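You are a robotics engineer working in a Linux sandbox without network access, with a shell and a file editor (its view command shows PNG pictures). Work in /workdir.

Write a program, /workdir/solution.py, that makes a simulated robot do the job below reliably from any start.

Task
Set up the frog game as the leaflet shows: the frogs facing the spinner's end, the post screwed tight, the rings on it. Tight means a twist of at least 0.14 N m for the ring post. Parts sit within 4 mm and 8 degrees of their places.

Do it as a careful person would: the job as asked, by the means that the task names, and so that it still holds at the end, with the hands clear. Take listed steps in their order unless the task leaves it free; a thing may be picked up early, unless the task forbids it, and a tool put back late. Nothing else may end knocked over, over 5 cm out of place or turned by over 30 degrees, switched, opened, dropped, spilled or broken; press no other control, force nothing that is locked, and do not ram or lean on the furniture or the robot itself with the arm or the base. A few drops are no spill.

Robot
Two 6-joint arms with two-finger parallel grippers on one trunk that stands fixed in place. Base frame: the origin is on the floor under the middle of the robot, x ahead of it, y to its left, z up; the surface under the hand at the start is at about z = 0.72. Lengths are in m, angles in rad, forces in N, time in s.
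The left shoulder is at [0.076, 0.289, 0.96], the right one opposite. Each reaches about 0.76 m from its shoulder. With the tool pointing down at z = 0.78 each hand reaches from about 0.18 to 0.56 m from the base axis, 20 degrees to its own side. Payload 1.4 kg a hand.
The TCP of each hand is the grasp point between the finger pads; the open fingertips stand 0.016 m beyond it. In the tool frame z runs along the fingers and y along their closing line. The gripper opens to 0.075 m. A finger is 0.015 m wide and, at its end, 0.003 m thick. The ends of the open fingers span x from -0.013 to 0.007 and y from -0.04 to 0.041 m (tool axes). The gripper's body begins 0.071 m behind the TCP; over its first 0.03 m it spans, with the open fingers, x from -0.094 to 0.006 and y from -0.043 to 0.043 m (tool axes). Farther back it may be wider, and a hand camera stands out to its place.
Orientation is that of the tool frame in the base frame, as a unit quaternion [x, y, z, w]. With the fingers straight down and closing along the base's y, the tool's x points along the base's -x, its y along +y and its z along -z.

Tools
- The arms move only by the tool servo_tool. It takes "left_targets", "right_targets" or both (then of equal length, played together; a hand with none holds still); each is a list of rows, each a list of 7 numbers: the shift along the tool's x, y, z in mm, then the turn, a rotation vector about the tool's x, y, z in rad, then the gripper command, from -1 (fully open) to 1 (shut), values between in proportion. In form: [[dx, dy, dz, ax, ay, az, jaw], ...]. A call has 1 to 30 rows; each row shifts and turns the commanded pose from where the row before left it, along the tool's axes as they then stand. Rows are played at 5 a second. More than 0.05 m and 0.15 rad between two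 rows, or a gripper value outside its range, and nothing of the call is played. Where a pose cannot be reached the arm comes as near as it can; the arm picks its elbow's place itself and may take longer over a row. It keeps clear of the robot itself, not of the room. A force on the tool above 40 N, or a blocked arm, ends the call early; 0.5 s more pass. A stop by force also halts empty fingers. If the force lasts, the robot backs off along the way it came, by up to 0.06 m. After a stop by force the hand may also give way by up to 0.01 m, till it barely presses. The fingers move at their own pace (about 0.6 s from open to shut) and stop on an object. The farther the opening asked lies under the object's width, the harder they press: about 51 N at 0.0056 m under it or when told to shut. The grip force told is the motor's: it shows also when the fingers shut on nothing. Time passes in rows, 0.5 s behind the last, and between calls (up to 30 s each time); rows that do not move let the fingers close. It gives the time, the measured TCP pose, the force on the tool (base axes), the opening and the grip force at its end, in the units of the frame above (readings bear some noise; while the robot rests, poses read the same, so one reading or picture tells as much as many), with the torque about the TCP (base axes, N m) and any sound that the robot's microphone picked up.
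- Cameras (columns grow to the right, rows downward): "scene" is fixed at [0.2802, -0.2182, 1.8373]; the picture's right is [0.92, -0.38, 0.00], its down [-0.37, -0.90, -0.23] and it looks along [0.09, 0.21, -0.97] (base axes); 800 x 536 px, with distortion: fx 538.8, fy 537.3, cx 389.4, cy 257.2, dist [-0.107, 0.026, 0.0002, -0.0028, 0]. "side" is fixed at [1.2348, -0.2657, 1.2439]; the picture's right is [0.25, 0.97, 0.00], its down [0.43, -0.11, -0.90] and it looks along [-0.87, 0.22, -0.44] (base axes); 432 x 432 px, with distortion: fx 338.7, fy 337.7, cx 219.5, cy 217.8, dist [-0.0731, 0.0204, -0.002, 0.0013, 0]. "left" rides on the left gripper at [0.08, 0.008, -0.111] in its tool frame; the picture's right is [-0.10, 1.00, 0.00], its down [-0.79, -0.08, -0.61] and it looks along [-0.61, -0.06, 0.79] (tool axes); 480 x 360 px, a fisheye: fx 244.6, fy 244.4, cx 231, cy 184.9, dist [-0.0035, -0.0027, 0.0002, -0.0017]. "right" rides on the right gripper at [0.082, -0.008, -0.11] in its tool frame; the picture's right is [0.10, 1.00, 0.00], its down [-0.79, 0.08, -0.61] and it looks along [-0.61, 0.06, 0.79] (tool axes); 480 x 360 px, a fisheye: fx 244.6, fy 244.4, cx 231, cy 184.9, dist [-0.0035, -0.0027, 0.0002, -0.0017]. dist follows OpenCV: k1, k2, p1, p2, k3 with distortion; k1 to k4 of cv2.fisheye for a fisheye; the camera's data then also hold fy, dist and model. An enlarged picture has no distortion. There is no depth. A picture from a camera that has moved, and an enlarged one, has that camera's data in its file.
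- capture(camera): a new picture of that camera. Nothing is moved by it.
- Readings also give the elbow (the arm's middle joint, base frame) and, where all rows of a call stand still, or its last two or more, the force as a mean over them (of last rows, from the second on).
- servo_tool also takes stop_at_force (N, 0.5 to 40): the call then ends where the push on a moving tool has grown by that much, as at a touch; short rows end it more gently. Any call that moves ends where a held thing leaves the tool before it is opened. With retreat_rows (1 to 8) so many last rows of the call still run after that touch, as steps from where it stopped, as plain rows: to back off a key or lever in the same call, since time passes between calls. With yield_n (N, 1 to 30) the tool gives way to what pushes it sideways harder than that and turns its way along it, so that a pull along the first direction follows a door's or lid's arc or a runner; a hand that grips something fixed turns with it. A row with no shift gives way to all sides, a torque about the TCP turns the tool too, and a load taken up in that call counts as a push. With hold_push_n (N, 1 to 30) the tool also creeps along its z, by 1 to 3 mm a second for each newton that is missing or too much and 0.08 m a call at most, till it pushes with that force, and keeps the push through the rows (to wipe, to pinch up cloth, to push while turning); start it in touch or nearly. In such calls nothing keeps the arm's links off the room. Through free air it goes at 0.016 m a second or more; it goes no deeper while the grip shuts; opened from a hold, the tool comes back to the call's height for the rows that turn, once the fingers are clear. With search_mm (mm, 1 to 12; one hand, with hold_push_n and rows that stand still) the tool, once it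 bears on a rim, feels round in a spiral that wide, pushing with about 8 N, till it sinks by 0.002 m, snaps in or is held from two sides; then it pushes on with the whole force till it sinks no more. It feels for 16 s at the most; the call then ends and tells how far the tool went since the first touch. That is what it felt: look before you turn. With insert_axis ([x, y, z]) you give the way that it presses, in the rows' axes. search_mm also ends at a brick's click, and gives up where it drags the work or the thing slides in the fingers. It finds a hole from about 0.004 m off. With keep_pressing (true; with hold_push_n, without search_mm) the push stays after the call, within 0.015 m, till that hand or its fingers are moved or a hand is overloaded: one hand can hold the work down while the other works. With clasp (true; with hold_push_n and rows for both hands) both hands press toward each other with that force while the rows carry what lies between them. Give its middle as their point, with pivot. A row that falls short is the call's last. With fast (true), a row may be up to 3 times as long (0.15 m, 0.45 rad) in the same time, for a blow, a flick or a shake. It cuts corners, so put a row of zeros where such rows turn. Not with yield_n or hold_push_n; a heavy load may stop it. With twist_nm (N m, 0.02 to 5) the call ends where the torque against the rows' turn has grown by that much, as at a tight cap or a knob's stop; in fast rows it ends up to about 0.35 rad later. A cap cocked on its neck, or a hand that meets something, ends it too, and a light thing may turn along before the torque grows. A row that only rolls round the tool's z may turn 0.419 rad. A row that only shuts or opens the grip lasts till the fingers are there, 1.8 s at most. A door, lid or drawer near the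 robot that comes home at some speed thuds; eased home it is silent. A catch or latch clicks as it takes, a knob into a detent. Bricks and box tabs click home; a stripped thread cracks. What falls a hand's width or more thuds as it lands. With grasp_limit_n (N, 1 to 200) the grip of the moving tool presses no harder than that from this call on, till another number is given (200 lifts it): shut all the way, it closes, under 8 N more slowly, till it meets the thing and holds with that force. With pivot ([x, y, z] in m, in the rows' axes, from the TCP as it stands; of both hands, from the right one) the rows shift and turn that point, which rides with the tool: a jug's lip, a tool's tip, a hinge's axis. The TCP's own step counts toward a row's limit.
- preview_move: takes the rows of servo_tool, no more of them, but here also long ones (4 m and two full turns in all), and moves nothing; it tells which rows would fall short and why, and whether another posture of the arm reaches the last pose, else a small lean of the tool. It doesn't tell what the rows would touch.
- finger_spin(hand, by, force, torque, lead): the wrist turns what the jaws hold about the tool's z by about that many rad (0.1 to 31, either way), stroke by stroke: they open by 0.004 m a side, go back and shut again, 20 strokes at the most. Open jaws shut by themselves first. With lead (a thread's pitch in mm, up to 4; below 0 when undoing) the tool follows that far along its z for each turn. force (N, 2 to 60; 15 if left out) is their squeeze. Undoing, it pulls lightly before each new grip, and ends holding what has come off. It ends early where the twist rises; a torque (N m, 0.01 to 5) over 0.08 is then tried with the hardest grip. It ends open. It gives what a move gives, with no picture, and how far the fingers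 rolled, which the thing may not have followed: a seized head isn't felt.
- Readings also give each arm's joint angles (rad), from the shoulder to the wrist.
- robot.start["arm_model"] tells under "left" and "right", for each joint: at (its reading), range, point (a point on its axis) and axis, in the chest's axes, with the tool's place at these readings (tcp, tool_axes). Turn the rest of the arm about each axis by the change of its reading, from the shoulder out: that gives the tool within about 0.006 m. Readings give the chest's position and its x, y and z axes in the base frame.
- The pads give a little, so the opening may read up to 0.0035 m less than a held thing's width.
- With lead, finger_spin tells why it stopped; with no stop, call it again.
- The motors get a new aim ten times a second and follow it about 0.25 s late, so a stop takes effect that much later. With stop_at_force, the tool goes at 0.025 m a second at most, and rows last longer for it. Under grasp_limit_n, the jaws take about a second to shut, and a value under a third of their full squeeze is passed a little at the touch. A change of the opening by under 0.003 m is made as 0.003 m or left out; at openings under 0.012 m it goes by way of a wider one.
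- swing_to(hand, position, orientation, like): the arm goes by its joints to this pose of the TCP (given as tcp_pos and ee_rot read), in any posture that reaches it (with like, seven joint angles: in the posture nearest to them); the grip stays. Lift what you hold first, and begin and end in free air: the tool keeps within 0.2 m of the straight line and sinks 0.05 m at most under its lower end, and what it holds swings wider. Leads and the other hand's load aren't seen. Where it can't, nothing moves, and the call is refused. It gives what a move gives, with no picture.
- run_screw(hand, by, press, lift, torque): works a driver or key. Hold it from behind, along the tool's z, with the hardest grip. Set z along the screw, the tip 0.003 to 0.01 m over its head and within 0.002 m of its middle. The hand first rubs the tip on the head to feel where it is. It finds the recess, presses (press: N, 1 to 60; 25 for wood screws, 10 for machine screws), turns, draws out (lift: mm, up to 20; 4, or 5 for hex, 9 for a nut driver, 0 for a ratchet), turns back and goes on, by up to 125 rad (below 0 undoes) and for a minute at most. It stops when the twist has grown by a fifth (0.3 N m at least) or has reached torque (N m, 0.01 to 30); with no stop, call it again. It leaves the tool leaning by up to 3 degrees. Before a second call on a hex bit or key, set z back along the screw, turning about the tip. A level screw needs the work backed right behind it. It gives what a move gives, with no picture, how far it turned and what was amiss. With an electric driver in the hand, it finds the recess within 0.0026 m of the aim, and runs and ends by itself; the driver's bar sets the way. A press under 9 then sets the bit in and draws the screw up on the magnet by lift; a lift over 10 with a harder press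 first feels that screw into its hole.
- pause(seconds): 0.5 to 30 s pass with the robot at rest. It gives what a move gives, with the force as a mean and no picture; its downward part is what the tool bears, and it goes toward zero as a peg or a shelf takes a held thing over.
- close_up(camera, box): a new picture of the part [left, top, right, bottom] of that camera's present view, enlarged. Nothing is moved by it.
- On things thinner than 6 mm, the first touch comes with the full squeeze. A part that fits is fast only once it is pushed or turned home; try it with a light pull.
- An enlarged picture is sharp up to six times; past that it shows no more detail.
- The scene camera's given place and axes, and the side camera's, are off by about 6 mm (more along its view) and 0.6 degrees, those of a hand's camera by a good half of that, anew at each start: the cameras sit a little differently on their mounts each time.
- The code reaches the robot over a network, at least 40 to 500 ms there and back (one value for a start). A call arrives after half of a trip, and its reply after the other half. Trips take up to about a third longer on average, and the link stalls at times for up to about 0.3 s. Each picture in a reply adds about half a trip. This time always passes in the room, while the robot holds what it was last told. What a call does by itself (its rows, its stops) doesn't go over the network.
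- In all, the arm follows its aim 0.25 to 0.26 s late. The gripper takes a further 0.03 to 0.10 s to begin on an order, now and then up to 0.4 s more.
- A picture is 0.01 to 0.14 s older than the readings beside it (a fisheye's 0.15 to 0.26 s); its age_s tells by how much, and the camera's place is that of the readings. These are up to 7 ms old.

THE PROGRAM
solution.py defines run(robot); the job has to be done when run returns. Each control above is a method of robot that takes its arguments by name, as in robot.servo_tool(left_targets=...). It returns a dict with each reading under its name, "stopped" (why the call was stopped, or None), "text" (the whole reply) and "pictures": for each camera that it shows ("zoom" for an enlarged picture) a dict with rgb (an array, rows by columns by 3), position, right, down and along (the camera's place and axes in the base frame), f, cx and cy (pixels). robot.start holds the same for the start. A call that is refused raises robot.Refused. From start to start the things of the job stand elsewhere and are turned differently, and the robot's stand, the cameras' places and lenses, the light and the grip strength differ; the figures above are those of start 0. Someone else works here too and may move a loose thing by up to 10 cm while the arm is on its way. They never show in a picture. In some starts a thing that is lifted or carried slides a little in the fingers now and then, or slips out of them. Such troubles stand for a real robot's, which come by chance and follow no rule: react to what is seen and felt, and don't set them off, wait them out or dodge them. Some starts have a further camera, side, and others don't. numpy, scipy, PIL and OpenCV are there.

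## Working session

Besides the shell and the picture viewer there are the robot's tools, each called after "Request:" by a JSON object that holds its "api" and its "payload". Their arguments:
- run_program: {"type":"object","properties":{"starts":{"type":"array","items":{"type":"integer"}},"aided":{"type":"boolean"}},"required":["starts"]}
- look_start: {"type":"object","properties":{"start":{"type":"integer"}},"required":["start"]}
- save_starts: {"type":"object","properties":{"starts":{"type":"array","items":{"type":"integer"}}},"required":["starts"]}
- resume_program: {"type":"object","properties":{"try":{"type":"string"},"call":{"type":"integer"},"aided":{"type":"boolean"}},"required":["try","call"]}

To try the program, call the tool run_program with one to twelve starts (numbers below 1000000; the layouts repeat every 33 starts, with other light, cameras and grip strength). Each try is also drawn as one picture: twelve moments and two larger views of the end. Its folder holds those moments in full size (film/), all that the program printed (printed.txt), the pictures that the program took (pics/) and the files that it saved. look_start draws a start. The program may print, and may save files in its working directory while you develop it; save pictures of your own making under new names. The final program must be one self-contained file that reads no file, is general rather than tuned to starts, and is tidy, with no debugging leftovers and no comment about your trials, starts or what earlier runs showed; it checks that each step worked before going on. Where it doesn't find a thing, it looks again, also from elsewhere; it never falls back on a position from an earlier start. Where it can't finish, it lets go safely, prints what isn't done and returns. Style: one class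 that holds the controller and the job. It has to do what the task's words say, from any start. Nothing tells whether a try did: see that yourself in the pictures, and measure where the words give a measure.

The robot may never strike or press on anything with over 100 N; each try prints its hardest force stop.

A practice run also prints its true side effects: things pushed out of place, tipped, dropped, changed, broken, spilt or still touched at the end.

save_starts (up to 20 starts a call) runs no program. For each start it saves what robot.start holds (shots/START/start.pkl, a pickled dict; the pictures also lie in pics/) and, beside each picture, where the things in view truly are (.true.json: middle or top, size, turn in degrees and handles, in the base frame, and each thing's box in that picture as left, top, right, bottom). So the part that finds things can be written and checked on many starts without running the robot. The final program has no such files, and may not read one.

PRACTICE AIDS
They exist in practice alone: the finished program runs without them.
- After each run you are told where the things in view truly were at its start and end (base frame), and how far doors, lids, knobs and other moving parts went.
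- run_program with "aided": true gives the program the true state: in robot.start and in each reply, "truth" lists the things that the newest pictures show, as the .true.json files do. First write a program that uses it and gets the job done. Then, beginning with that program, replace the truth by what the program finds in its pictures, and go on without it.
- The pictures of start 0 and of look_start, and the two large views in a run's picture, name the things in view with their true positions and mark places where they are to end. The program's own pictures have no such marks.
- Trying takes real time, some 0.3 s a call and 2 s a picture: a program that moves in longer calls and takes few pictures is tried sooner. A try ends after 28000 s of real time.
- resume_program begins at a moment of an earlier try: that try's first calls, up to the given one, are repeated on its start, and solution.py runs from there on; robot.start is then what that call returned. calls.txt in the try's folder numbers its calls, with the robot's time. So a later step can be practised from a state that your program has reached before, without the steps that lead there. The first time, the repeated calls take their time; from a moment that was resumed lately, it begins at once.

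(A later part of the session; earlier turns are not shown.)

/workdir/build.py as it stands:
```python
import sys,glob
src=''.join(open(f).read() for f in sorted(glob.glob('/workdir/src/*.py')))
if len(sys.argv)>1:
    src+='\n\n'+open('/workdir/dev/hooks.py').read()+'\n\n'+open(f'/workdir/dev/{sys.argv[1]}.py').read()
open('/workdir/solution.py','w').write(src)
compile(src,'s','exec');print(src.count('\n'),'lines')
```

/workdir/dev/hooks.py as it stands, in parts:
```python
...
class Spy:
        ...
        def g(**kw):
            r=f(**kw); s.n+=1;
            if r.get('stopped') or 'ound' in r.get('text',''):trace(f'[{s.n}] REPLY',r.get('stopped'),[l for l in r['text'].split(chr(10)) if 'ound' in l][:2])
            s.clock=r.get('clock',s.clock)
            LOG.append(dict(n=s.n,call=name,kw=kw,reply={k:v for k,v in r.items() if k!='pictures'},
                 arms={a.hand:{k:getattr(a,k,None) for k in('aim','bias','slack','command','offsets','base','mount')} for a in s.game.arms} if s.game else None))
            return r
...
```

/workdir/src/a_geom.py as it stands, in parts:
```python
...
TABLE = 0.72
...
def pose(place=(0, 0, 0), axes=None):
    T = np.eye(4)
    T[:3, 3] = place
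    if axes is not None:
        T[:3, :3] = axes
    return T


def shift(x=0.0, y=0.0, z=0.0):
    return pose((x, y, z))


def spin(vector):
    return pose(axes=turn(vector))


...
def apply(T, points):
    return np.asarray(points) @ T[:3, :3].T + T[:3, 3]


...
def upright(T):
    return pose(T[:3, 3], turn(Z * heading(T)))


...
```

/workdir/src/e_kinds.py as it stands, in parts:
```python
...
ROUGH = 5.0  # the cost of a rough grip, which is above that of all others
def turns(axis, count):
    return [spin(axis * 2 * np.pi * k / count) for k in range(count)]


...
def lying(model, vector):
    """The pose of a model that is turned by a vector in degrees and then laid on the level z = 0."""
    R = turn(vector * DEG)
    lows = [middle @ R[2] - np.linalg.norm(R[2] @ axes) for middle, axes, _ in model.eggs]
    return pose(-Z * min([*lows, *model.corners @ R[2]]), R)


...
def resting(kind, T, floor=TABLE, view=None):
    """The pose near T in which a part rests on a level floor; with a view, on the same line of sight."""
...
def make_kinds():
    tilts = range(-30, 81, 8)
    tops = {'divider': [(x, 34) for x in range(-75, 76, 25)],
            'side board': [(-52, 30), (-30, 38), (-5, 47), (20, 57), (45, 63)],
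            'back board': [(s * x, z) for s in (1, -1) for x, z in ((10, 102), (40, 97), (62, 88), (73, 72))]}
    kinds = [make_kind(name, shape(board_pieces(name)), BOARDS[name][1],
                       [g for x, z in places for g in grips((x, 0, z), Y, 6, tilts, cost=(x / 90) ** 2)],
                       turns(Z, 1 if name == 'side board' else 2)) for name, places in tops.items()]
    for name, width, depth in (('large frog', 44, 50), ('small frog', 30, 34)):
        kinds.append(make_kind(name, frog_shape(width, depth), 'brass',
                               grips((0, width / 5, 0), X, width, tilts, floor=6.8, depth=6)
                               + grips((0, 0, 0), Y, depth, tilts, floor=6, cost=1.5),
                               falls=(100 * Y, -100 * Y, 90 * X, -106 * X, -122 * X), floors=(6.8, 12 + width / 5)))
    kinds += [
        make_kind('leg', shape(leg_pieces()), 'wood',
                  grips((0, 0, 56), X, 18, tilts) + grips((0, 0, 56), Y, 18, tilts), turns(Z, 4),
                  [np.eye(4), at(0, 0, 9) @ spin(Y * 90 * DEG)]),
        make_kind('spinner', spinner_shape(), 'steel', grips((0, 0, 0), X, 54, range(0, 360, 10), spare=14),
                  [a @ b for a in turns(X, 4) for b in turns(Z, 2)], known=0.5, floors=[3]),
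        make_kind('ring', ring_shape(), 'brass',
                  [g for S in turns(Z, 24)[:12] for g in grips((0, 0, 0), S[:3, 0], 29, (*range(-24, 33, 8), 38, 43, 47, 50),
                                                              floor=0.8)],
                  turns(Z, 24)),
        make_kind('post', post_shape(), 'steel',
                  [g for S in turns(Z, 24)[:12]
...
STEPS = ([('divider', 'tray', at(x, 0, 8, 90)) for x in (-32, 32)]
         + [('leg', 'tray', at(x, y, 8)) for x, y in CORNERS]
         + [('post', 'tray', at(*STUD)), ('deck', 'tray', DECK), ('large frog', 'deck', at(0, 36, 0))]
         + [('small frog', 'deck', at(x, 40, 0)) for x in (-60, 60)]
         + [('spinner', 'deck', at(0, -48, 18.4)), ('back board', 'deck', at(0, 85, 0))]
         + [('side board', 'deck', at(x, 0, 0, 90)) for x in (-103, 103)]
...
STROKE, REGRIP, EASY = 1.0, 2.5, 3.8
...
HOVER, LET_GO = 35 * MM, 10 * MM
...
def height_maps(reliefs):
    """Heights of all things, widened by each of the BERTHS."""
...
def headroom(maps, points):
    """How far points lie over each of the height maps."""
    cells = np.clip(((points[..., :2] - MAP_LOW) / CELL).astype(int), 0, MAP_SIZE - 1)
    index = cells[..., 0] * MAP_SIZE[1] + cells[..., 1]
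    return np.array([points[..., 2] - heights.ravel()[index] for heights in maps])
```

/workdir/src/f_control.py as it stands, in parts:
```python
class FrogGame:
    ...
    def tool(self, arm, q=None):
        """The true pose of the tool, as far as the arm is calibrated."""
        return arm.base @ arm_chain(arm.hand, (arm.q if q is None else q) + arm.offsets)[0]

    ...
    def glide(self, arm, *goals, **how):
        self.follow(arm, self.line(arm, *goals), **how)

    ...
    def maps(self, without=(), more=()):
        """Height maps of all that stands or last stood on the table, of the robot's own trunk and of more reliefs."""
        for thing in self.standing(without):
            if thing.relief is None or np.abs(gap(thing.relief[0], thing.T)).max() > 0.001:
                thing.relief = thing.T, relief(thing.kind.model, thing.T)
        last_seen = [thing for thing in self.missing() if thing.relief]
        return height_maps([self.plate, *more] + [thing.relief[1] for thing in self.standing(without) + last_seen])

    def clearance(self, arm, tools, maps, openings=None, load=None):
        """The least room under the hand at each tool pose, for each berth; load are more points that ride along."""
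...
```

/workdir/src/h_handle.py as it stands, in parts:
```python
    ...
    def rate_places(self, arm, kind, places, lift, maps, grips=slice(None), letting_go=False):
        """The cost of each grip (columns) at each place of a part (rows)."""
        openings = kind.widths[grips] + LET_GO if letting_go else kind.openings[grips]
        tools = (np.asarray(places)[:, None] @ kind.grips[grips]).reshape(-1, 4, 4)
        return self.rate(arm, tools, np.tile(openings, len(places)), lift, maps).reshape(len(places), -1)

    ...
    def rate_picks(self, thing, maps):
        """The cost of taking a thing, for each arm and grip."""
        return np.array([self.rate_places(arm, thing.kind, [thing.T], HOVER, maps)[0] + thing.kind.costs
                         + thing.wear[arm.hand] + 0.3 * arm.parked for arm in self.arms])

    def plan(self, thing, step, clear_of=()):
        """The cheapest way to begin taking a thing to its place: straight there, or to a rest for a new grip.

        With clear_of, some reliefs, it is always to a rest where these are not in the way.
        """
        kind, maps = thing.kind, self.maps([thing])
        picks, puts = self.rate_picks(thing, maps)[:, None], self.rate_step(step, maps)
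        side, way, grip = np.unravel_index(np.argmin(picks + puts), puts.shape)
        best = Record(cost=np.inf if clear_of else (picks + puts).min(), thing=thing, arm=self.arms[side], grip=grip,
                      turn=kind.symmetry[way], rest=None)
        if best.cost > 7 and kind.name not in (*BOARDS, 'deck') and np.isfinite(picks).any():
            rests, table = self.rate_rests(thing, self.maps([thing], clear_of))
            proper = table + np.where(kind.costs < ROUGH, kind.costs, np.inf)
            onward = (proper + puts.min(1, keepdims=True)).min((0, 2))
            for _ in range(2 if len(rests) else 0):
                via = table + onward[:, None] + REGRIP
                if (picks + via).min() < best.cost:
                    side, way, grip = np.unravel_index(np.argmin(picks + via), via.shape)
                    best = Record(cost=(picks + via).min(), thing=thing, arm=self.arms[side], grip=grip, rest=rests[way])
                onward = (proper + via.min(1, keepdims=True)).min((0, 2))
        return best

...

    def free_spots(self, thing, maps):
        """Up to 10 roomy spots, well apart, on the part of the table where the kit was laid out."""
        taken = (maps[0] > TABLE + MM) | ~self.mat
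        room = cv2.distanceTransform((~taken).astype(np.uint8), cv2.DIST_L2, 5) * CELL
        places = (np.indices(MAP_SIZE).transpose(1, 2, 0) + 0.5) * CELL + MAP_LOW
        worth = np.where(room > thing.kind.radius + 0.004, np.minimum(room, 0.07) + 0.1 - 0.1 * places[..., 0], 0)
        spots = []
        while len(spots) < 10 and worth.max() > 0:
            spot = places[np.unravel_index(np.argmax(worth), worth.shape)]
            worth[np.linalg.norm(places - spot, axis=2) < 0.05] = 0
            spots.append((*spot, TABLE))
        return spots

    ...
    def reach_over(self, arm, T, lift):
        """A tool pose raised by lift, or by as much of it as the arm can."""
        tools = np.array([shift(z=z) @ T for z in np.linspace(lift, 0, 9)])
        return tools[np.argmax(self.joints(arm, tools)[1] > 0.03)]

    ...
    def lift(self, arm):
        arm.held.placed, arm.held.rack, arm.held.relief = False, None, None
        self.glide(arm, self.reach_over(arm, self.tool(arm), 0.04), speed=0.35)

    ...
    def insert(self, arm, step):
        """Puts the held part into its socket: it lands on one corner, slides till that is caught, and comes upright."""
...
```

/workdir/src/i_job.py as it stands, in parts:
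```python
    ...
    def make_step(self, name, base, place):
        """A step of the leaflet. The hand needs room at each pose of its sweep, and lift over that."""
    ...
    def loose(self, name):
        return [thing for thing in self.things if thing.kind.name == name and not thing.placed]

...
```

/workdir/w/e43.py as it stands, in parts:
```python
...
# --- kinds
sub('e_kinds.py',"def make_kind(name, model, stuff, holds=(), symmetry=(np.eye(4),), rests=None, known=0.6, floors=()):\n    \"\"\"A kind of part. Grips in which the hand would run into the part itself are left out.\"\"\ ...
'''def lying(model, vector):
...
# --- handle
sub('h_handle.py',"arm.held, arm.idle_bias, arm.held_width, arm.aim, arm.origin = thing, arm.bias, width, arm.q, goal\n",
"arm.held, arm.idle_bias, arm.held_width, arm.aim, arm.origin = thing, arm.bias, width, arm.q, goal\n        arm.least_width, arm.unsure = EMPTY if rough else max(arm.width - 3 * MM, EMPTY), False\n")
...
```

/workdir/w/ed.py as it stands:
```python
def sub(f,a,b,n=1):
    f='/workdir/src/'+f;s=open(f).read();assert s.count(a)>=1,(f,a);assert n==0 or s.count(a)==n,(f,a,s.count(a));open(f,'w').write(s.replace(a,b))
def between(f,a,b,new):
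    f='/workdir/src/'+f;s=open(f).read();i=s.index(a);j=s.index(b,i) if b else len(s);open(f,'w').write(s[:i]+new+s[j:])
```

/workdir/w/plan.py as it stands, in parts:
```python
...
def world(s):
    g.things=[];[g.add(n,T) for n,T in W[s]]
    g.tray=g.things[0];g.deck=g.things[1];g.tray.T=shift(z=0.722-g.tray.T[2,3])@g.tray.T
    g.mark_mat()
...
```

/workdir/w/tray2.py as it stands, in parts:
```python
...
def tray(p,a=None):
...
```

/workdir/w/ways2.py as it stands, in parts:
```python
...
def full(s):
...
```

```bash
cd /workdir; cut -c1-170 runs/044*/trace.txt | grep -vE "locate deck|other|at grip"
```

```text
resumed /workdir/runs/041_start3/ck_0328_8_684.70.pkl
[331 698s] locate large frog sup=0.88 n=356 sh=1.00 off=[ 2.45  0.6   0.55  0.46 -0.99 -0.03]
[335 704s] shut width=43.2 force=53.5 miss=[-0.64 -0.63  0.44 -0.22  0.03  0.12]
[337 706s] low sup=0.77 n=320 sh=0.97 off=[ 0.02 -0.63  0.9   0.23 -0.25 -0.56] w=43.2 F=[ 4.6 -1.  -6.2]
[339 710s] low+3 sup=0.77 n=321 sh=0.97 off=[ 0.   -0.6   0.9   0.27 -0.24 -0.55] w=43.2 F=[ 0.6  0.2 -2.9]
[341 712s] high sup=0.78 n=320 sh=0.97 off=[-0.05 -0.3   0.95  0.7  -0.22 -0.46] w=43.2 F=[-0.2  0.1 -3.5]
[343 716s] high+3 sup=0.79 n=320 sh=0.97 off=[-0.06 -0.3   0.92  0.62 -0.2  -0.41] w=43.2 F=[ 0.7  0.5 -3.6]
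[349 724s] locate large frog sup=0.88 n=355 sh=1.00 off=[ 0.78 -0.01 -0.14  0.45 -0.91 -0.31]
[353 731s] shut width=43.2 force=52.7 miss=[-0.19  0.75 -0.39  0.03 -0.    0.06]
[355 732s] low sup=0.76 n=318 sh=0.97 off=[ 0.    0.08  1.31  0.29 -0.07 -0.09] w=43.2 F=[ 0.4 -0.2 -3.2]
[357 737s] low+3 sup=0.76 n=318 sh=0.97 off=[ 0.    0.13  1.3   0.36 -0.08 -0.11] w=43.2 F=[ 0.4  0.2 -4.1]
[359 739s] high sup=0.77 n=316 sh=0.96 off=[ 0.04  0.3   1.26  0.42 -0.14 -0.26] w=43.2 F=[-1.7  0.6 -1.9]
[361 743s] high+3 sup=0.77 n=318 sh=0.96 off=[ 0.01  0.31  1.27  0.46 -0.15 -0.16] w=43.2 F=[-0.1  0.2 -3.3]
[367 751s] locate large frog sup=0.87 n=353 sh=1.00 off=[ 0.56  0.99  0.12  0.43 -0.89 -0.05]
[373 760s] shut width=43.2 force=53.4 miss=[-0.41 -0.11  0.02  0.07 -0.11  0.03]
[375 761s] low sup=0.79 n=320 sh=0.97 off=[ 0.07 -0.96  0.02  0.14 -0.13  0.09] w=43.2 F=[ 0.   0.  -4.3]
[377 765s] low+3 sup=0.78 n=320 sh=0.97 off=[ 0.07 -1.03  0.08  0.22 -0.09  0.1 ] w=43.2 F=[ 0.  -0.2 -2.4]
[379 768s] high sup=0.78 n=317 sh=0.96 off=[ 0.1  -0.83  0.08  0.45 -0.14  0.03] w=43.2 F=[-0.2  0.  -2.8]
[381 772s] high+3 sup=0.78 n=320 sh=0.97 off=[ 0.08 -0.8   0.    0.28 -0.16  0.05] w=43.2 F=[-0.3 -1.1 -3.9]
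[387 780s] locate large frog sup=0.86 n=352 sh=1.00 off=[ 0.42 -0.58 -0.    0.4  -0.91  0.1 ]
[390 785s] shut width=43.4 force=52.9 miss=[ 1.59 -0.26  0.44  0.08  0.05 -0.05]
[392 786s] low sup=0.76 n=315 sh=0.96 off=[-0.06  0.15  0.35  0.7  -0.17 -0.68] w=43.4 F=[ 0.4 -0.1 -3.2]
[394 791s] low+3 sup=0.76 n=315 sh=0.96 off=[-0.06  0.15  0.34  0.68 -0.17 -0.71] w=43.4 F=[ 0.6  0.3 -3.3]
[396 793s] high sup=0.77 n=316 sh=0.96 off=[-0.08  0.2   0.36  0.75 -0.17 -0.66] w=43.4 F=[-2.5  0.6 -2.9]
[398 797s] high+3 sup=0.76 n=315 sh=0.96 off=[-0.08  0.21  0.34  0.7  -0.16 -0.57] w=43.4 F=[-0.5 -0.9 -3.8]
[404 805s] locate large frog sup=0.87 n=354 sh=1.00 off=[ 1.31  0.59  0.06  0.44 -0.9  -0.72]
[409 812s] shut width=43.4 force=53.1 miss=[ 0.51 -0.89  0.11 -0.09  0.26  0.07]
[411 814s] low sup=0.77 n=320 sh=0.97 off=[-0.13 -1.28  0.86  0.24 -0.22 -0.85] w=43.4 F=[-0.2 -0.2 -3.4]
[413 818s] low+3 sup=0.77 n=320 sh=0.97 off=[-0.15 -1.26  0.86  0.26 -0.2  -0.79] w=43.4 F=[-0.1  0.3 -3.1]
[415 820s] high sup=0.76 n=319 sh=0.97 off=[-0.1  -1.19  0.87  0.35 -0.25 -0.85] w=43.4 F=[-0.5  0.7 -3.3]
[417 825s] high+3 sup=0.76 n=319 sh=0.97 off=[-0.09 -1.3   0.88  0.24 -0.25 -0.85] w=43.4 F=[-0.8  0.5 -2.3]
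[423 843s] locate small frog sup=0.87 n=241 sh=1.00 off=[-0.49  2.05 -0.58  0.58 -0.37 -1.77]
[427 849s] shut width=28.8 force=52.9 miss=[-0.79 -1.44 -0.32  0.05 -0.05  0.05]
[429 850s] low sup=0.78 n=186 sh=0.97 off=[-0.3   0.57 -0.13 -2.2  -0.06 -0.94] w=28.8 F=[ 1.4 -0.2 -2.1]
[431 854s] low+3 sup=0.78 n=187 sh=0.98 off=[-0.28  0.39 -0.15 -2.34 -0.06 -0.97] w=28.8 F=[ 0.   0.5 -1.9]
[433 856s] high sup=0.78 n=185 sh=0.97 off=[-0.58  0.74 -0.13 -2.59  0.36 -0.32] w=28.8 F=[-1.9  0.2 -2.1]
[435 861s] high+3 sup=0.77 n=184 sh=0.97 off=[-0.58  1.01 -0.12 -2.49  0.31 -0.33] w=28.8 F=[ 0.1  0.  -2.4]
[441 872s] locate small frog sup=0.85 n=236 sh=1.00 off=[-0.03 -0.55 -1.    0.68 -0.22 -0.79]
[444 877s] shut width=29.0 force=52.7 miss=[ 0.33  0.4   0.67  0.08 -0.13  0.22]
[446 879s] low sup=0.79 n=181 sh=0.97 off=[ 0.4  -0.6  -0.01 -3.77 -0.88 -0.99] w=29.0 F=[-0.1  0.7 -3.3]
[448 883s] low+3 sup=0.80 n=181 sh=0.97 off=[ 0.43 -0.76 -0.05 -3.95 -0.97 -1.04] w=29.0 F=[ 0.2  0.6 -2.4]
[450 885s] high sup=0.79 n=180 sh=0.96 off=[ 0.59 -0.12 -0.07 -4.17 -1.11 -1.84] w=29.0 F=[ 0.   0.3 -1.8]
[452 889s] high+3 sup=0.80 n=180 sh=0.97 off=[ 0.48 -0.31 -0.05 -4.01 -0.98 -1.49] w=29.0 F=[ 0.2  0.9 -2.2]
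[458 901s] locate small frog sup=0.85 n=237 sh=1.00 off=[ 0.52  0.83 -1.14  0.52 -0.18  0.31]
[463 908s] shut width=29.0 force=53.1 miss=[-0.14  0.61 -0.23 -0.03  0.02  0.09]
[465 910s] low sup=0.78 n=186 sh=0.98 off=[ 0.3  -0.61  0.29 -2.75 -1.19 -0.63] w=29.0 F=[-0.2 -0.3 -1.8]
[467 914s] low+3 sup=0.78 n=187 sh=0.98 off=[ 0.15 -0.24  0.28 -2.68 -1.05 -0.35] w=29.0 F=[-0.6 -0.7 -2. ]
[469 916s] high sup=0.79 n=188 sh=0.98 off=[-0.06  0.65  0.46 -1.52 -0.67 -0.03] w=29.0 F=[ 0.5  0.7 -1.5]
[471 920s] high+3 sup=0.79 n=188 sh=0.98 off=[ 0.3  -0.72  0.3  -3.16 -1.13 -0.83] w=29.0 F=[ 0.7  0.9 -2.7]
```

```bash
cd /workdir; cat > w/e45.py <<'E'
import sys;sys.path.insert(0,'w')
from ed import *
sub('e_kinds.py',"""                               + grips((0, 0, 0), Y, depth, tilts, floor=6, cost=1.5),
""","""                               + grips((0, 0, 0), Y, depth, tilts, floor=6, cost=1.5)
                               + grips((0, width / 6, 12), X, width, steep, cost=3)
                               + grips((0, 0, 6), Y, depth, steep, cost=3, depth=11),
""")
sub('e_kinds.py',"    tilts = range(-30, 81, 8)\n","    tilts, steep = range(-30, 81, 8), [s * tilt for s in (1, -1) for tilt in (*range(40, 71, 6), *range(80, 151, 14))]\n")
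between('h_handle.py',"            rests, table = self.rate_rests(","    def free_spots(",
'''            rests, down, up = self.rate_rests(thing, self.maps([thing], clear_of))
            up = up + np.where(kind.costs < ROUGH, kind.costs, np.inf)
            onward = (up + puts.min(1, keepdims=True)).min((0, 2))
            for _ in range(3 if len(rests) else 0):
                via = down + onward[:, None] + REGRIP
                if (picks + via).min() < best.cost:
                    side, way, grip = np.unravel_index(np.argmin(picks + via), via.shape)
                    best = Record(cost=(picks + via).min(), thing=thing, arm=self.arms[side], grip=grip, rest=rests[way])
                onward = (up + via.min(1, keepdims=True)).min((0, 2))
        return best

    def rate_rests(self, thing, maps):
        """Poses in which to set a thing down, and for each arm, pose and grip the costs of that and of taking it up.

        A thing that has tipped over may also be laid as it lies, or be let go on an edge so that it rocks upright.
        """
        kind, spots = thing.kind, self.free_spots(thing, maps)
        tipped = bool(kind.falls) and thing.T[2, 2] < 0.9
        steady = kind.rests + [shift(z=-TABLE) @ thing.T] * tipped
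        edges = [lying(kind.model, 28 * axis) for axis in (X, -X, Y, -Y)] * tipped
        rests, table = [], []
        for rest in steady + edges:
            tools = rest @ kind.grips
            tools[:, :2, 3] = 0.5
            above = self.clearance(self.arms[0], shift(z=TABLE) @ tools, height_maps([]), kind.openings)[0] > 0
            grips = np.flatnonzero(above & (tools[:, 2, 2] < -0.1) & ((kind.costs < ROUGH) | (rest is kind.rests[0])))
            places = np.array([pose(spot) @ S @ shift(*-apply(rest, kind.middle)[:2]) @ rest
                               for spot in spots for S in turns(Z, 12)]).reshape(-1, 4, 4)
            costs = np.full((2, len(places), len(tools)), np.inf)
            for arm, cost in zip(self.arms, costs if spots else ()):
                cost[:, grips] = self.rate_places(arm, kind, places, HOVER, maps, grips)
            rests.append(places)
            table.append(costs)
        return (np.concatenate(rests), np.concatenate(table, 1),
                np.concatenate(table[:len(steady)] + table[:1] * len(edges), 1))

''')
sub('h_handle.py',"            tools[:, :2, 3] = 0.5\n","")
E
python3 w/e45.py; python3 build.py p3; cat w/stress.py w/plan.py | head -80
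```

```text
2372 lines
"""random layouts like the observed ones"""
from plan import *
from scipy.spatial import cKDTree
def dense(t):
    pts=[]
    for h in t.kind.model.hulls:
        c=cv2.convexHull((apply(t.T,h)[:,:2]*1e3).astype(np.float32))[:,0]
        for a,b in zip(c,np.roll(c,1,0)):pts+=list(np.linspace(a,b,int(np.linalg.norm(a-b)/3)+2))
    return np.array(pts)
LOOSE=['large frog','small frog','small frog','post','spinner']+['ring']*4
def random_world(seed):
    rng=np.random.default_rng(seed);s=seed%12
    g.things=[];[g.add(n,T) for n,T in W[s] if n not in LOOSE]
    g.tray=g.things[0];g.deck=g.things[1];g.tray.T=shift(z=0.722-g.tray.T[2,3])@g.tray.T
    c=np.array([rng.uniform(0.41,0.575),rng.uniform(-0.01,0.165)]);d=c-g.tray.T[:2,3]
    for t in g.things:t.T=shift(*d)@t.T
    D=np.concatenate([dense(t) for t in g.things]);maps=g.maps()
    for n in LOOSE:
        k=g.kinds[n]
        while True:
            p=c+[rng.uniform(-0.19,0.2),rng.uniform(-0.48,-0.05)]
            if np.linalg.norm(p-(0.076,-0.289))>0.65 or p[0]<0.22:continue
            T=pose((*p,TABLE))@spin(Z*rng.uniform(0,7))@shift(*-apply(k.rests[0],k.middle)[:2])@k.rests[0]
            t=Record(kind=k,T=T);e=dense(t)
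            if cKDTree(D).query(e)[0].min()>21 and headroom(maps,np.r_[p,TABLE+0.001])[0]>0:break
        g.add(n,T);D=np.r_[D,e]
    g.mark_mat()
if __name__=='__main__':
    for s in eval(sys.argv[1]):
        random_world(s);out=[]
        for t in g.things:
            if t.kind.name in LOOSE:
                maps=g.maps([t])
                c=min((g.rate_places(a,t.kind,[t.T],HOVER,maps)+t.kind.costs).min() for a in g.arms)
                if c>5.5:out.append(f'{t.kind.name} {c:.1f} {(apply(t.T,t.kind.middle)[:2]*1e3).round()}')
        print(s,(g.tray.T[:2,3]*1e3).round(),out,flush=True)
import sys,time;sys.path[:0]=['dev','w']
from fit import *
class R:pass
r=R();r.start=pickle.load(open('shots/0/start.pkl','rb'));g=FrogGame(r)
g.note=lambda *a,**k:None
W=pickle.load(open('w/worlds.pkl','rb'))
def world(s):
    g.things=[];[g.add(n,T) for n,T in W[s]]
    g.tray=g.things[0];g.deck=g.things[1];g.tray.T=shift(z=0.722-g.tray.T[2,3])@g.tray.T
    g.mark_mat()
def job(s,only=None,first=0):
    out=[];t0=time.time()
    for i,row in enumerate(STEPS):
        step=g.make_step(*row);txt=''
        loose=[t for t in g.things if t.kind is step.kind and not t.placed]
        if not loose:continue
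        plan=Record(thing=loose[0])
        if only is None or i in only:
          for k in range(4):
            plan=min((g.plan(t,step) for t in loose),key=lambda p:p.cost)
            if not np.isfinite(plan.cost):
                maps=g.maps([plan.thing])
                txt+='['+''.join(a.hand[0] for a in g.arms if np.isfinite(g.rate_places(a,step.kind,[plan.thing.T],HOVER,maps)).any())+''.join(a.hand[0].upper() for a,p in zip(g.arms,g.rate_step(step,maps)) if np.isfinite(p).any())+']';break
            txt+=f"{plan.arm.hand[0]}{plan.cost:.0f}/{np.degrees(np.arccos(-(plan.thing.T@step.kind.grips[plan.grip])[2,2])):.0f}"
            if plan.rest is None:break
            plan.thing.T=plan.rest;txt+='>'
          out.append(row[0][:2]+':'+txt)
        plan.thing.T=step.base.T@step.place;plan.thing.placed=True
    print(s,f'{time.time()-t0:.0f}s',' '.join(out),flush=True)
if __name__=='__main__':
    only=eval(sys.argv[1]) if len(sys.argv)>1 else None
    for s in (eval(sys.argv[2]) if len(sys.argv)>2 else range(12)):world(s);job(s,only)
```

```bash
cd /workdir; cat dev/core.py; cat > w/fallen.py <<'E'
from stress import *
def tilt(p):return np.degrees(np.arccos(-(p.thing.T@p.thing.kind.grips[p.grip])[2,2]))
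def one(s,k,rng):
    world(s);t0=time.time();g.home=g.tray.T
    for i,row in enumerate(STEPS[:k]):
        step=g.make_step(*row);t=g.loose(row[0])[0];t.T=step.base.T@step.seat;t.placed=True
    step=g.make_step(*STEPS[k]);t=g.loose(STEPS[k][0])[0];kind=t.kind
    opts=kind.falls or kind.rests[1:];r=rng.integers(len(opts));rest=opts[r];maps=g.maps([t])
    while True:
        p=t.T[:2,3]+rng.normal(0,0.035,2)
        T=pose((*p,TABLE))@spin(Z*rng.uniform(0,7))@shift(*-apply(rest,kind.middle)[:2])@rest
        pts=apply(T,kind.skin)*(1,1,0)+Z*(TABLE+0.001)
        if headroom(maps,pts)[0].min()>0 and p[0]>0.2:break
    t.T=T;txt=''
    for j in range(5):
        plan=g.plan(t,step)
        if not np.isfinite(plan.cost):txt+='['+''.join(a.hand[0] for a,p in zip(g.arms,g.rate_picks(t,maps)) if np.isfinite(p).any())+']';break
        txt+=f"{plan.arm.hand[0]}{plan.cost:.0f}/{tilt(plan):.0f}"
        if plan.rest is None:break
        txt+=f'>({np.degrees(np.arccos(min(plan.rest[2,2],1))):.0f})';t.T=resting(kind,plan.rest)
    print(s,kind.name,r,(p*1e3).round(),'BAD' if '[' in txt else 'ok',f'{time.time()-t0:.0f}s',txt,flush=True)
rng=np.random.default_rng(int(sys.argv[3]))
for s in eval(sys.argv[1]):
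    for k in eval(sys.argv[2]):one(s,k,rng)
E
(OMP_NUM_THREADS=1 timeout 560 python3 w/fallen.py "range(12)" "[8,9]" 0 > w/f1.txt 2>&1 & OMP_NUM_THREADS=1 timeout 560 python3 w/fallen.py "range(12)" "[2,5]" 1 > w/f2.txt 2>&1; wait); cat w/f1.txt w/f2.txt
```

```text
import glob as _g
exec(compile(''.join(open(_f).read() for _f in sorted(_g.glob('/workdir/src/*.py'))),'src','exec'))
def told(r,h): return pose_read(r,h)
np.set_printoptions(precision=3,suppress=True,linewidth=170)
0 large frog 4 [ 625. -394.] BAD 1s []
0 small frog 3 [ 391. -170.] BAD 0s []
Traceback (most recent call last):
  File "/workdir/w/fallen.py", line 24, in <module>
    for k in eval(sys.argv[2]):one(s,k,rng)
                               ~~~^^^^^^^^^
  File "/workdir/w/fallen.py", line 16, in one
    plan=g.plan(t,step)
  File "src", line 1624, in plan
  File "src", line 1642, in rate_rests
TypeError: can't multiply sequence by non-int of type 'numpy.bool'
0 leg 0 [277. 367.] ok 2s l10/16>(90)l6/32>(0)l1/26
0 leg 0 [213. 101.] BAD 0s []
1 leg 0 [268. 489.] BAD 1s []
1 leg 0 [232. 220.] BAD 0s []
2 leg 0 [349. 396.] BAD 0s []
2 leg 0 [283. 244.] BAD 0s []
3 leg 0 [320. 465.] ok 0s l3/32
3 leg 0 [203. 358.] BAD 0s []
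4 leg 0 [388. 533.] BAD 0s []
4 leg 0 [272. 345.] BAD 0s []
5 leg 0 [344. 559.] ok 2s l10/16>(90)l6/24>(0)l1/26
5 leg 0 [363. 322.] BAD 0s []
6 leg 0 [315. 372.] ok 1s l10/16>(90)l4/32
6 leg 0 [395. 158.] BAD 0s []
7 leg 0 [349. 621.] ok 2s l10/16>(90)l6/24>(0)l1/26
7 leg 0 [386. 308.] BAD 0s []
8 leg 0 [396. 554.] BAD 1s []
8 leg 0 [359. 287.] BAD 0s []
9 leg 0 [223. 382.] ok 1s l8/24>(0)l1/26
9 leg 0 [233. 202.] BAD 0s []
10 leg 0 [312. 481.] ok 1s l6/24>(0)l2/34
10 leg 0 [347. 239.] BAD 0s []
11 leg 0 [395. 425.] ok 1s l9/24>(0)l2/42
11 leg 0 [401. 208.] BAD 0s []
```

```bash
cd /workdir; cat > w/e46.py <<'E'
import sys;sys.path.insert(0,'w')
from ed import *
sub('h_handle.py',"tipped = bool(kind.falls) and thing.T[2, 2] < 0.9","tipped = bool(kind.falls and thing.T[2, 2] < 0.9)")
sub('e_kinds.py',"""                  grips((0, 0, 56), X, 18, tilts) + grips((0, 0, 56), Y, 18, tilts), turns(Z, 4),
""","""                  [g for axis in (X, Y) for g in grips((0, 0, 56), axis, 18, tilts)]
                  + [g for axis in (X, Y) for z in (15, 40, 65) for g in grips((0, 0, z), axis, 18, steep, cost=3, spare=12)],
                  turns(Z, 4),
""")
E
python3 w/e46.py; (OMP_NUM_THREADS=1 timeout 560 python3 w/fallen.py "range(12)" "[8,9]" 0 > w/f1.txt 2>&1 & OMP_NUM_THREADS=1 timeout 560 python3 w/fallen.py "range(12)" "[2,5]" 1 > w/f2.txt 2>&1; wait); cat w/f1.txt w/f2.txt
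```

```text
0 large frog 4 [ 625. -394.] BAD 1s []
0 small frog 3 [ 391. -170.] BAD 0s []
1 large frog 4 [ 280. -292.] BAD 5s [r]
1 small frog 3 [333. -90.] BAD 0s []
Traceback (most recent call last):
  File "/workdir/w/fallen.py", line 24, in <module>
    for k in eval(sys.argv[2]):one(s,k,rng)
                               ~~~^^^^^^^^^
  File "/workdir/w/fallen.py", line 7, in one
    step=g.make_step(*STEPS[k]);t=g.loose(STEPS[k][0])[0];kind=t.kind
                                  ~~~~~~~~~~~~~~~~~~~~^^^
IndexError: list index out of range
0 leg 0 [277. 367.] ok 3s l9/16>(90)l5/32
0 leg 0 [213. 101.] ok 2s l14/32>(90)r2/24
1 leg 0 [268. 489.] ok 2s l8/4>(90)l2/32
1 leg 0 [232. 220.] ok 2s l8/4>(90)l2/32
2 leg 0 [349. 396.] ok 2s l13/10>(90)l5/32
2 leg 0 [283. 244.] ok 2s l11/20>(90)r2/24
3 leg 0 [320. 465.] ok 1s l3/32
3 leg 0 [203. 358.] BAD 0s []
4 leg 0 [388. 533.] ok 2s l12/10>(90)l5/32
4 leg 0 [272. 345.] ok 1s l9/4>(90)l2/32
5 leg 0 [344. 559.] ok 2s l9/16>(90)l5/32
5 leg 0 [363. 322.] ok 0s l5/38
6 leg 0 [315. 372.] ok 2s l10/32>(0)l2/34
6 leg 0 [395. 158.] ok 2s l8/4>(90)l2/32
7 leg 0 [349. 621.] ok 2s l10/16>(90)l5/32
7 leg 0 [386. 308.] ok 0s l5/44
8 leg 0 [396. 554.] ok 2s l14/10>(90)l7/50
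8 leg 0 [359. 287.] ok 1s l13/4>(90)l3/32
9 leg 0 [223. 382.] ok 2s l7/32
9 leg 0 [233. 202.] ok 2s l11/10>(90)l2/24
10 leg 0 [312. 481.] ok 1s l6/24>(0)l2/34
10 leg 0 [347. 239.] ok 2s l10/10>(90)l2/32
11 leg 0 [395. 425.] ok 2s l9/16>(90)l5/32
11 leg 0 [401. 208.] ok 2s l10/26>(90)l2/32
```

```bash
cd /workdir; sed -i 's/        step=g.make_step(\*row);t=g.loose(row\[0\])\[0\];t.T=step.base.T@step.seat;t.placed=True/        step=g.make_step(*row)\n        for t in g.loose(row[0])[:1]:t.T=step.base.T@step.seat;t.placed=True\n    if not g.loose(STEPS[k][0]):return/' w/fallen.py; sed -i "s/txt+='\['+''.join(a.hand\[0\] for a,p in zip(g.arms,g.rate_picks(t,maps)) if np.isfinite(p).any())+'\]'/txt+='['+''.join(a.hand[0] for a,p in zip(g.arms,g.rate_picks(t,maps)) if np.isfinite(p).any())+f' free {np.isfinite(g.rate_picks(t,height_maps([g.plate]))).sum()} head {np.degrees(np.arctan2(T[1,2],T[0,2])):.0f}]'/" w/fallen.py;  (OMP_NUM_THREADS=1 timeout 560 python3 w/fallen.py "range(12)" "[8,8]" 0 > w/f1.txt 2>&1 & OMP_NUM_THREADS=1 timeout 560 python3 w/fallen.py "range(12)" "[9,10]" 1 > w/f2.txt 2>&1; wait); cat w/f1.txt w/f2.txt
```

```text
0 large frog 4 [ 625. -394.] BAD 1s [ free 0 head 97]
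0 large frog 3 [ 611. -404.] BAD 0s [ free 3 head -27]
1 large frog 4 [ 280. -292.] BAD 5s [r free 11 head -100]
1 large frog 3 [ 287. -258.] ok 5s r9/26>(28)l1/18
3 large frog 2 [ 517. -374.] ok 8s r13/4>(90)r7/32>(28)l3/50
3 large frog 3 [ 453. -393.] ok 7s r16/2>(106)r10/26>(28)r2/50
4 large frog 4 [ 463. -150.] BAD 3s [r free 4 head 19]
4 large frog 3 [ 478. -132.] ok 3s r7/32>(28)l2/34
5 large frog 3 [ 466. -138.] ok 6s l13/30>(106)l6/32>(28)l1/26
5 large frog 4 [ 448. -201.] BAD 4s [r free 6 head -179]
6 large frog 3 [ 320. -166.] ok 4s l9/48>(28)l2/42
6 large frog 3 [ 317. -152.] ok 5s r6/32>(28)r2/42
7 large frog 4 [352. -55.] BAD 5s [lr free 12 head -108]
7 large frog 3 [405. -40.] ok 5s r9/48>(28)l1/26
8 large frog 3 [ 384. -341.] ok 9s r13/2>(106)r7/32>(28)l2/42
8 large frog 4 [ 386. -229.] BAD 1s [ free 14 head 113]
9 large frog 0 [626. -37.] BAD 0s [ free 2 head 39]
9 large frog 2 [676. -94.] ok 9s r16/50>(90)l6/32>(28)l2/26
10 large frog 0 [ 308. -415.] ok 5s r8/26>(28)r3/50
10 large frog 2 [ 367. -325.] ok 5s r7/40>(28)r3/42
11 large frog 3 [ 417. -194.] ok 4s r10/26>(28)r3/50
11 large frog 4 [ 448. -223.] BAD 4s [r free 12 head -77]
0 small frog 2 [ 439. -172.] ok 5s r13/10>(28)l5/10
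0 small frog 2 [ 448. -382.] ok 5s r7/32>(28)r3/10
1 small frog 1 [ 350. -128.] ok 9s r14/6>(100)r7/34>(28)l2/26
1 small frog 2 [ 291. -408.] ok 5s r7/32>(28)r2/26
2 small frog 0 [ 617. -343.] ok 4s r10/48>(28)l3/42
3 small frog 1 [ 287. -128.] ok 4s l8/42>(28)l1/10
3 small frog 0 [ 231. -101.] ok 4s r10/20>(28)r2/34
4 small frog 1 [ 466. -268.] ok 4s r8/26>(28)l2/34
4 small frog 3 [ 616. -363.] BAD 0s [ free 0 head -86]
5 small frog 4 [ 357. -302.] BAD 4s [r free 9 head 72]
5 small frog 1 [ 413. -328.] ok 4s r8/26>(28)l2/34
6 small frog 2 [323. -85.] ok 8s l14/18>(90)l7/32>(28)l2/26
6 small frog 2 [711. -36.] BAD 0s [ free 0 head -13]
7 small frog 4 [ 431. -186.] BAD 6s [lr free 13 head 123]
7 small frog 1 [ 503. -249.] ok 11s r14/22>(100)r8/26>(28)l2/34
8 small frog 4 [ 354. -160.] BAD 5s [lr free 7 head -11]
8 small frog 1 [ 402. -294.] ok 6s r8/34>(28)l2/34
9 small frog 3 [ 381. -263.] ok 6s l9/48>(28)l2/18
9 small frog 4 [ 337. -333.] BAD 6s [r free 11 head -100]
10 small frog 0 [ 417. -199.] ok 9s r11/34>(28)r6/10>(0)l2/34
10 small frog 2 [ 424. -359.] ok 6s r9/32>(28)r2/42
11 small frog 4 [ 412. -394.] BAD 6s [r free 6 head 175]
11 small frog 4 [ 585. -357.] BAD 5s [r free 4 head 156]
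```

```bash
cd /workdir; cat > w/e47.py <<'E'
import sys;sys.path.insert(0,'w')
from ed import *
sub('e_kinds.py',"""                               + grips((0, width / 6, 12), X, width, steep, cost=3)
""","""                               + grips((0, width / 6, 12), X, width, steep, cost=3)
                               + grips((0, -width / 5, 6), X, width, steep, cost=3.5, depth=11)
""")
sub('h_handle.py',"[lying(kind.model, 28 * axis) for axis in (X, -X, Y, -Y)]","[lying(kind.model, lean) for lean in (25 * X, -34 * X, 28 * Y, -28 * Y)]")
E
python3 w/e47.py; sed -i 's/r=rng.integers(len(opts));/r=int(sys.argv[4]) if len(sys.argv)>4 else rng.integers(len(opts));/' w/fallen.py; (OMP_NUM_THREADS=1 timeout 560 python3 w/fallen.py "range(12)" "[8]" 0 4 > w/f1.txt 2>&1 & OMP_NUM_THREADS=1 timeout 560 python3 w/fallen.py "range(12)" "[9]" 1 4 > w/f2.txt 2>&1; wait); cat w/f1.txt w/f2.txt
```

```text
0 large frog 4 [ 634. -421.] BAD 1s [ free 4 head 106]
1 large frog 4 [ 266. -325.] ok 8s r15/14>(122)l9/52>(34)l1/18
3 large frog 4 [ 500. -340.] ok 9s r17/0>(122)l9/52>(34)l1/18
4 large frog 4 [ 518. -167.] ok 9s r16/14>(122)l9/52>(34)l1/26
5 large frog 4 [ 470. -187.] ok 5s l12/58>(34)l1/26
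6 large frog 4 [ 330. -181.] ok 4s r12/42>(34)r2/42
7 large frog 4 [358. -39.] ok 4s r9/52>(34)l1/26
8 large frog 4 [ 381. -256.] ok 3s r13/52>(34)l2/42
9 large frog 4 [ 583. -105.] BAD 0s [ free 1 head 105]
10 large frog 4 [ 399. -414.] ok 5s r10/52>(34)r2/50
11 large frog 4 [ 490. -175.] ok 5s r11/52>(34)r3/50
0 small frog 4 [ 422. -154.] BAD 1s [ free 23 head 148]
1 small frog 4 [ 292. -107.] ok 7s r10/52>(34)l2/34
2 small frog 4 [ 578. -325.] ok 10s r17/14>(122)l10/52>(34)l2/26
3 small frog 4 [ 325. -118.] ok 11s r15/0>(122)l9/52>(34)l1/10
4 small frog 4 [ 479. -261.] ok 12s r16/28>(122)l9/52>(34)l2/26
5 small frog 4 [ 324. -314.] ok 9s r16/0>(122)l10/52>(34)l2/26
6 small frog 4 [310. -41.] ok 4s l10/52>(34)l2/34
7 small frog 4 [ 310. -234.] ok 4s r10/42>(34)l2/26
8 small frog 4 [ 351. -154.] ok 4s l9/52>(34)l2/18
9 small frog 4 [ 396. -308.] ok 9s r17/0>(122)r10/52>(34)r2/42
10 small frog 4 [ 397. -205.] ok 9s r17/14>(122)l10/52>(34)l2/26
11 small frog 4 [ 361. -403.] ok 7s r17/0>(122)l11/52>(34)l3/42
```

```bash
cd /workdir; python3 - <<'E'
import sys;sys.path.insert(0,'w')
from ed import *
sub('h_handle.py',"self.glide(arm, self.reach_over(arm, self.tool(arm), 0.04), speed=0.35)","self.glide(arm, self.reach_over(arm, self.tool(arm), 0.06), speed=0.25)")
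E
python3 build.py p3
```

```text
2375 lines
```

Request:
{"api": "resume_program", "payload": {"try": "041_start3", "call": 328}}

```text
start 3: the program ran to its end; ended at 893 s after 91 calls; force stops 0; side effects: none; picture: runs/045_start3/film.png
truly, at the start (base frame, m): green game deck middle [0.452, 0.384, 0.76], turned -99.0 degrees; blue lane divider middle [0.487, -0.08, 0.748], turned 4.0 degrees; red side board middle [0.492, -0.155, 0.763], turned 4.0 degrees; blue lane divider middle [0.489, -0.117, 0.748], turned 4.0 degrees; red side board middle [0.495, -0.193, 0.763], turned 4.0 degrees; yellow back board middle [0.498, -0.231, 0.783], turned 4.0 degrees; game leg middle [0.266, 0.443, 0.77], turned -98.0 degrees; game leg middle [0.259, 0.392, 0.77], turned -98.0 degrees; game leg middle [0.252, 0.34, 0.77], turned -98.0 degrees; game leg middle [0.244, 0.289, 0.77], turned -98.0 degrees; large brass frog middle [0.477, -0.378, 0.749], turned -111.0 degrees; small brass frog middle [0.216, -0.114, 0.742], turned 173.0 degrees; small brass frog middle [0.306, -0.124, 0.742], turned 2.0 degrees; paddle spinner middle [0.373, -0.371, 0.73], turned -75.0 degrees; brass throwing ring middle [0.207, 0.018, 0.724], turned -178.0 degrees; brass throwing ring middle [0.43, -0.289, 0.724], turned 41.0 degrees
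truly, at the end (base frame, m): green game deck middle [0.403, 0.099, 0.823], turned -90.0 degrees; blue lane divider middle [0.404, 0.068, 0.752], turned 0.0 degrees; red side board middle [0.493, -0.156, 0.763], turned 4.0 degrees; blue lane divider middle [0.405, 0.132, 0.752], turned 0.0 degrees; red side board middle [0.495, -0.194, 0.763], turned 4.0 degrees; yellow back board middle [0.498, -0.232, 0.783], turned 4.0 degrees; game leg middle [0.487, -0.003, 0.775], turned 180.0 degrees; game leg middle [0.321, -0.002, 0.775], turned -90.0 degrees; game leg middle [0.322, 0.204, 0.775], turned 180.0 degrees; game leg middle [0.488, 0.203, 0.775], turned 0.0 degrees; large brass frog middle [0.439, 0.099, 0.842], turned -90.0 degrees; small brass frog middle [0.216, -0.114, 0.742], turned 173.0 degrees; small brass frog middle [0.443, 0.159, 0.835], turned -90.0 degrees; paddle spinner middle [0.373, -0.371, 0.73], turned -75.0 degrees; brass throwing ring middle [0.207, 0.018, 0.724], turned -178.0 degrees; brass throwing ring middle [0.43, -0.289, 0.724], turned 41.0 degrees
FAILED the right arm was stopped: out of reach
```

```bash
cd /workdir; cut -c1-170 runs/045*/trace.txt | grep -vE "locate deck|other|at grip|landed|corner|level|edge  "
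```

```text
resumed /workdir/runs/041_start3/ck_0328_8_684.70.pkl
[328 685s] plan large frog hand=right cost=2.23 rest=False tilt=34.0 rough=False
[331 696s] locate large frog sup=0.88 n=356 sh=1.00 off=[ 2.57  0.6   0.6   0.47 -0.92 -0.08]
[335 702s] shut width=43.2 force=53.2 miss=[-0.34 -0.03  0.6   0.07 -0.02 -0.13]
[338 710s] held large frog sup=0.59 n=319 sh=0.98 off=[-0.17 -1.27 -2.16  0.47 -0.   -0.12] slid=False
[340 714s] held large frog sup=0.65 n=319 sh=0.98 off=[-0.06 -0.91 -2.07  0.91 -0.15 -0.2 ] slid=False
[341 717s] over     low=[-4.65 -4.4  10.24] high=[-4.55 -4.5  13.3 ] rot=[ 3.04  3.97 -0.24] sides=[ 1 -1]
[346 726s] upright  low=[ 1.64  1.82 -0.51] high=[ 1.64  1.85 -0.69] rot=[-0.49 -0.23  0.04] sides=[ 1 -1]
[347 727s] home     low=[ 1.58  1.41 -0.43] high=[ 1.58  1.42 -0.74] rot=[-0.52 -0.4   0.02] sides=[ 1 -1]
[350 730s] inspect sup=0.84 n=307 sh=0.89 off=[ 0.23 -0.54 -0.38 -0.06 -0.22 -0.16]
== checkpoint 9 call 350 cpu 12
[350 730s] plan small frog hand=right cost=3.47 rest=False tilt=50.0 rough=False
[352 742s] locate small frog sup=0.86 n=238 sh=1.00 off=[ 0.03  2.04 -0.26  0.49 -0.4  -1.7 ]
[355 747s] shut width=29.0 force=53.0 miss=[-0.33 -1.1   1.6  -0.09 -0.21 -0.39]
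[357] REPLY stopped in row 8 (right hand): the held thing left the tool; the commanded pose is now the measured one []
[358 754s] TROUBLE the right arm was stopped: stopped in row 8 (right hand): the held thing left the tool; the commanded pose is now the measured one 
[361 759s] locate small frog sup=0.61 n=235 sh=1.00 off=[  4.46 -15.34   0.79   0.16   0.55 -46.02]
[361 759s] plan small frog hand=left cost=8.81 rest=True tilt=2.0 rough=False
[365 779s] locate small frog sup=0.90 n=244 sh=1.00 off=[-1.63  0.22 -0.9  -0.52  0.58 -3.26]
[372 790s] shut width=33.3 force=52.6 miss=[-0.45  0.01  1.3   0.05 -0.02  0.18]
[375 799s] held small frog sup=0.92 n=214 sh=0.87 off=[ 4.76 -0.03  1.43  0.43 -1.77 -0.12] slid=True
[379 806s] plan small frog hand=left cost=1.42 rest=False tilt=18.0 rough=False
[381 810s] locate small frog sup=0.89 n=240 sh=1.00 off=[-0.5  11.2  -1.45 -0.08  0.49  0.72]
[384 816s] shut width=29.0 force=52.6 miss=[ 0.39 -0.02 -0.58 -0.04 -0.17 -0.15]
[387 821s] held small frog sup=0.70 n=231 sh=0.91 off=[ 0.13 -0.13  0.42  0.39  0.14 -0.12] slid=False
[392 829s] over     low=[-4.78 -4.25  8.75] high=[-4.61 -4.28 11.9 ] rot=[ 3.93  6.04 -0.26] sides=[ 1 -1]
[397 837s] upright  low=[1.13 1.37 1.14] high=[1.13 1.37 1.06] rot=[-0.46 -0.14  0.01] sides=[ 1 -1]
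[398 838s] home     low=[1.2  0.93 1.12] high=[1.2  0.81 1.13] rot=[-0.36  0.03 -0.22] sides=[ 1 -1]
[401 841s] inspect sup=0.87 n=208 sh=0.89 off=[ 0.46 -0.13 -0.49  0.13  0.11  0.37]
== checkpoint 10 call 401 cpu 36
[401 841s] plan small frog hand=right cost=6.1 rest=True tilt=22.0 rough=False
[403] REPLY stopped in row 24 (right hand): the arm was blocked (arm near the robot's body); the commanded pose is now the measured one []
[404 858s] TROUBLE the right arm was stopped: stopped in row 24 (right hand): the arm was blocked (arm near the robot's body); the commanded pose is now the measured one 
[405 860s] plan small frog hand=right cost=5.8 rest=True tilt=22.0 rough=False
[407 867s] TROUBLE the right arm was stopped: out of reach 
[408 868s] plan small frog hand=right cost=5.8 rest=True tilt=22.0 rough=False
[410 873s] TROUBLE the right arm was stopped: out of reach 
[411 874s] plan small frog hand=right cost=5.8 rest=True tilt=22.0 rough=False
[413 879s] TROUBLE the right arm was stopped: out of reach 
[414 881s] plan small frog hand=right cost=5.8 rest=True tilt=22.0 rough=False
[416 886s] TROUBLE the right arm was stopped: out of reach 
Traceback (most recent call last):
  File "solution.py", line 2367, in run
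    g.complete(STEPS[k]);checkpoint(g,k+1)
    ~~~~~~~~~~^^^^^^^^^^
  File "solution.py", line 2249, in complete
    self.persist(self.advance, self.make_step(*row))
    ~~~~~~~~~~~~^^^^^^^^^^^^^^^^^^^^^^^^^^^^^^^^^^^^
  File "solution.py", line 2236, in persist
    if action(*arguments):
       ~~~~~~^^^^^^^^^^^^
  File "solution.py", line 2210, in advance
    self.take(step)
    ~~~~~~~~~^^^^^^
  File "solution.py", line 2148, in take
    self.pick_up(plan)
    ~~~~~~~~~~~~^^^^^^
  File "solution.py", line 2128, in pick_up
    if self.grasp(arm, plan.thing, plan.grip):
       ~~~~~~~~~~^^^^^^^^^^^^^^^^^^^^^^^^^^^^
  File "solution.py", line 1702, in grasp
    self.travel(arm, hover, wide)
    ~~~~~~~~~~~^^^^^^^^^^^^^^^^^^
  File "solution.py", line 1234, in travel
    self.follow(arm, path, np.interp(room_along(path), (0.005, 0.03), (0.4, 1.0)), opening)
    ~~~~~~~~~~~^^^^^^^^^^^^^^^^^^^^^^^^^^^^^^^^^^^^^^^^^^^^^^^^^^^^^^^^^^^^^^^^^^^^^^^^^^^^
  File "solution.py", line 1128, in follow
    self.play(arm, np.array([np.interp(ends, way, column) for column in path.T]).T, openings=opening)
    ~~~~~~~~~^^^^^^^^^^^^^^^^^^^^^^^^^^^^^^^^^^^^^^^^^^^^^^^^^^^^^^^^^^^^^^^^^^^^^^^^^^^^^^^^^^^^^^^^
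  File "solution.py", line 1085, in play
    self.send(arm, self.rows(arm, aims, loads, openings))
    ~~~~~~~~~^^^^^^^^^^^^^^^^^^^^^^^^^^^^^^^^^^^^^^^^^^^^
  File "solution.py", line 1094, in send
    raise RuntimeError(f"the {arm.hand} arm was stopped: {reply['stopped'] or 'out of reach'}")
RuntimeError: the right arm was stopped: out of reach

[419 893s] end 
```

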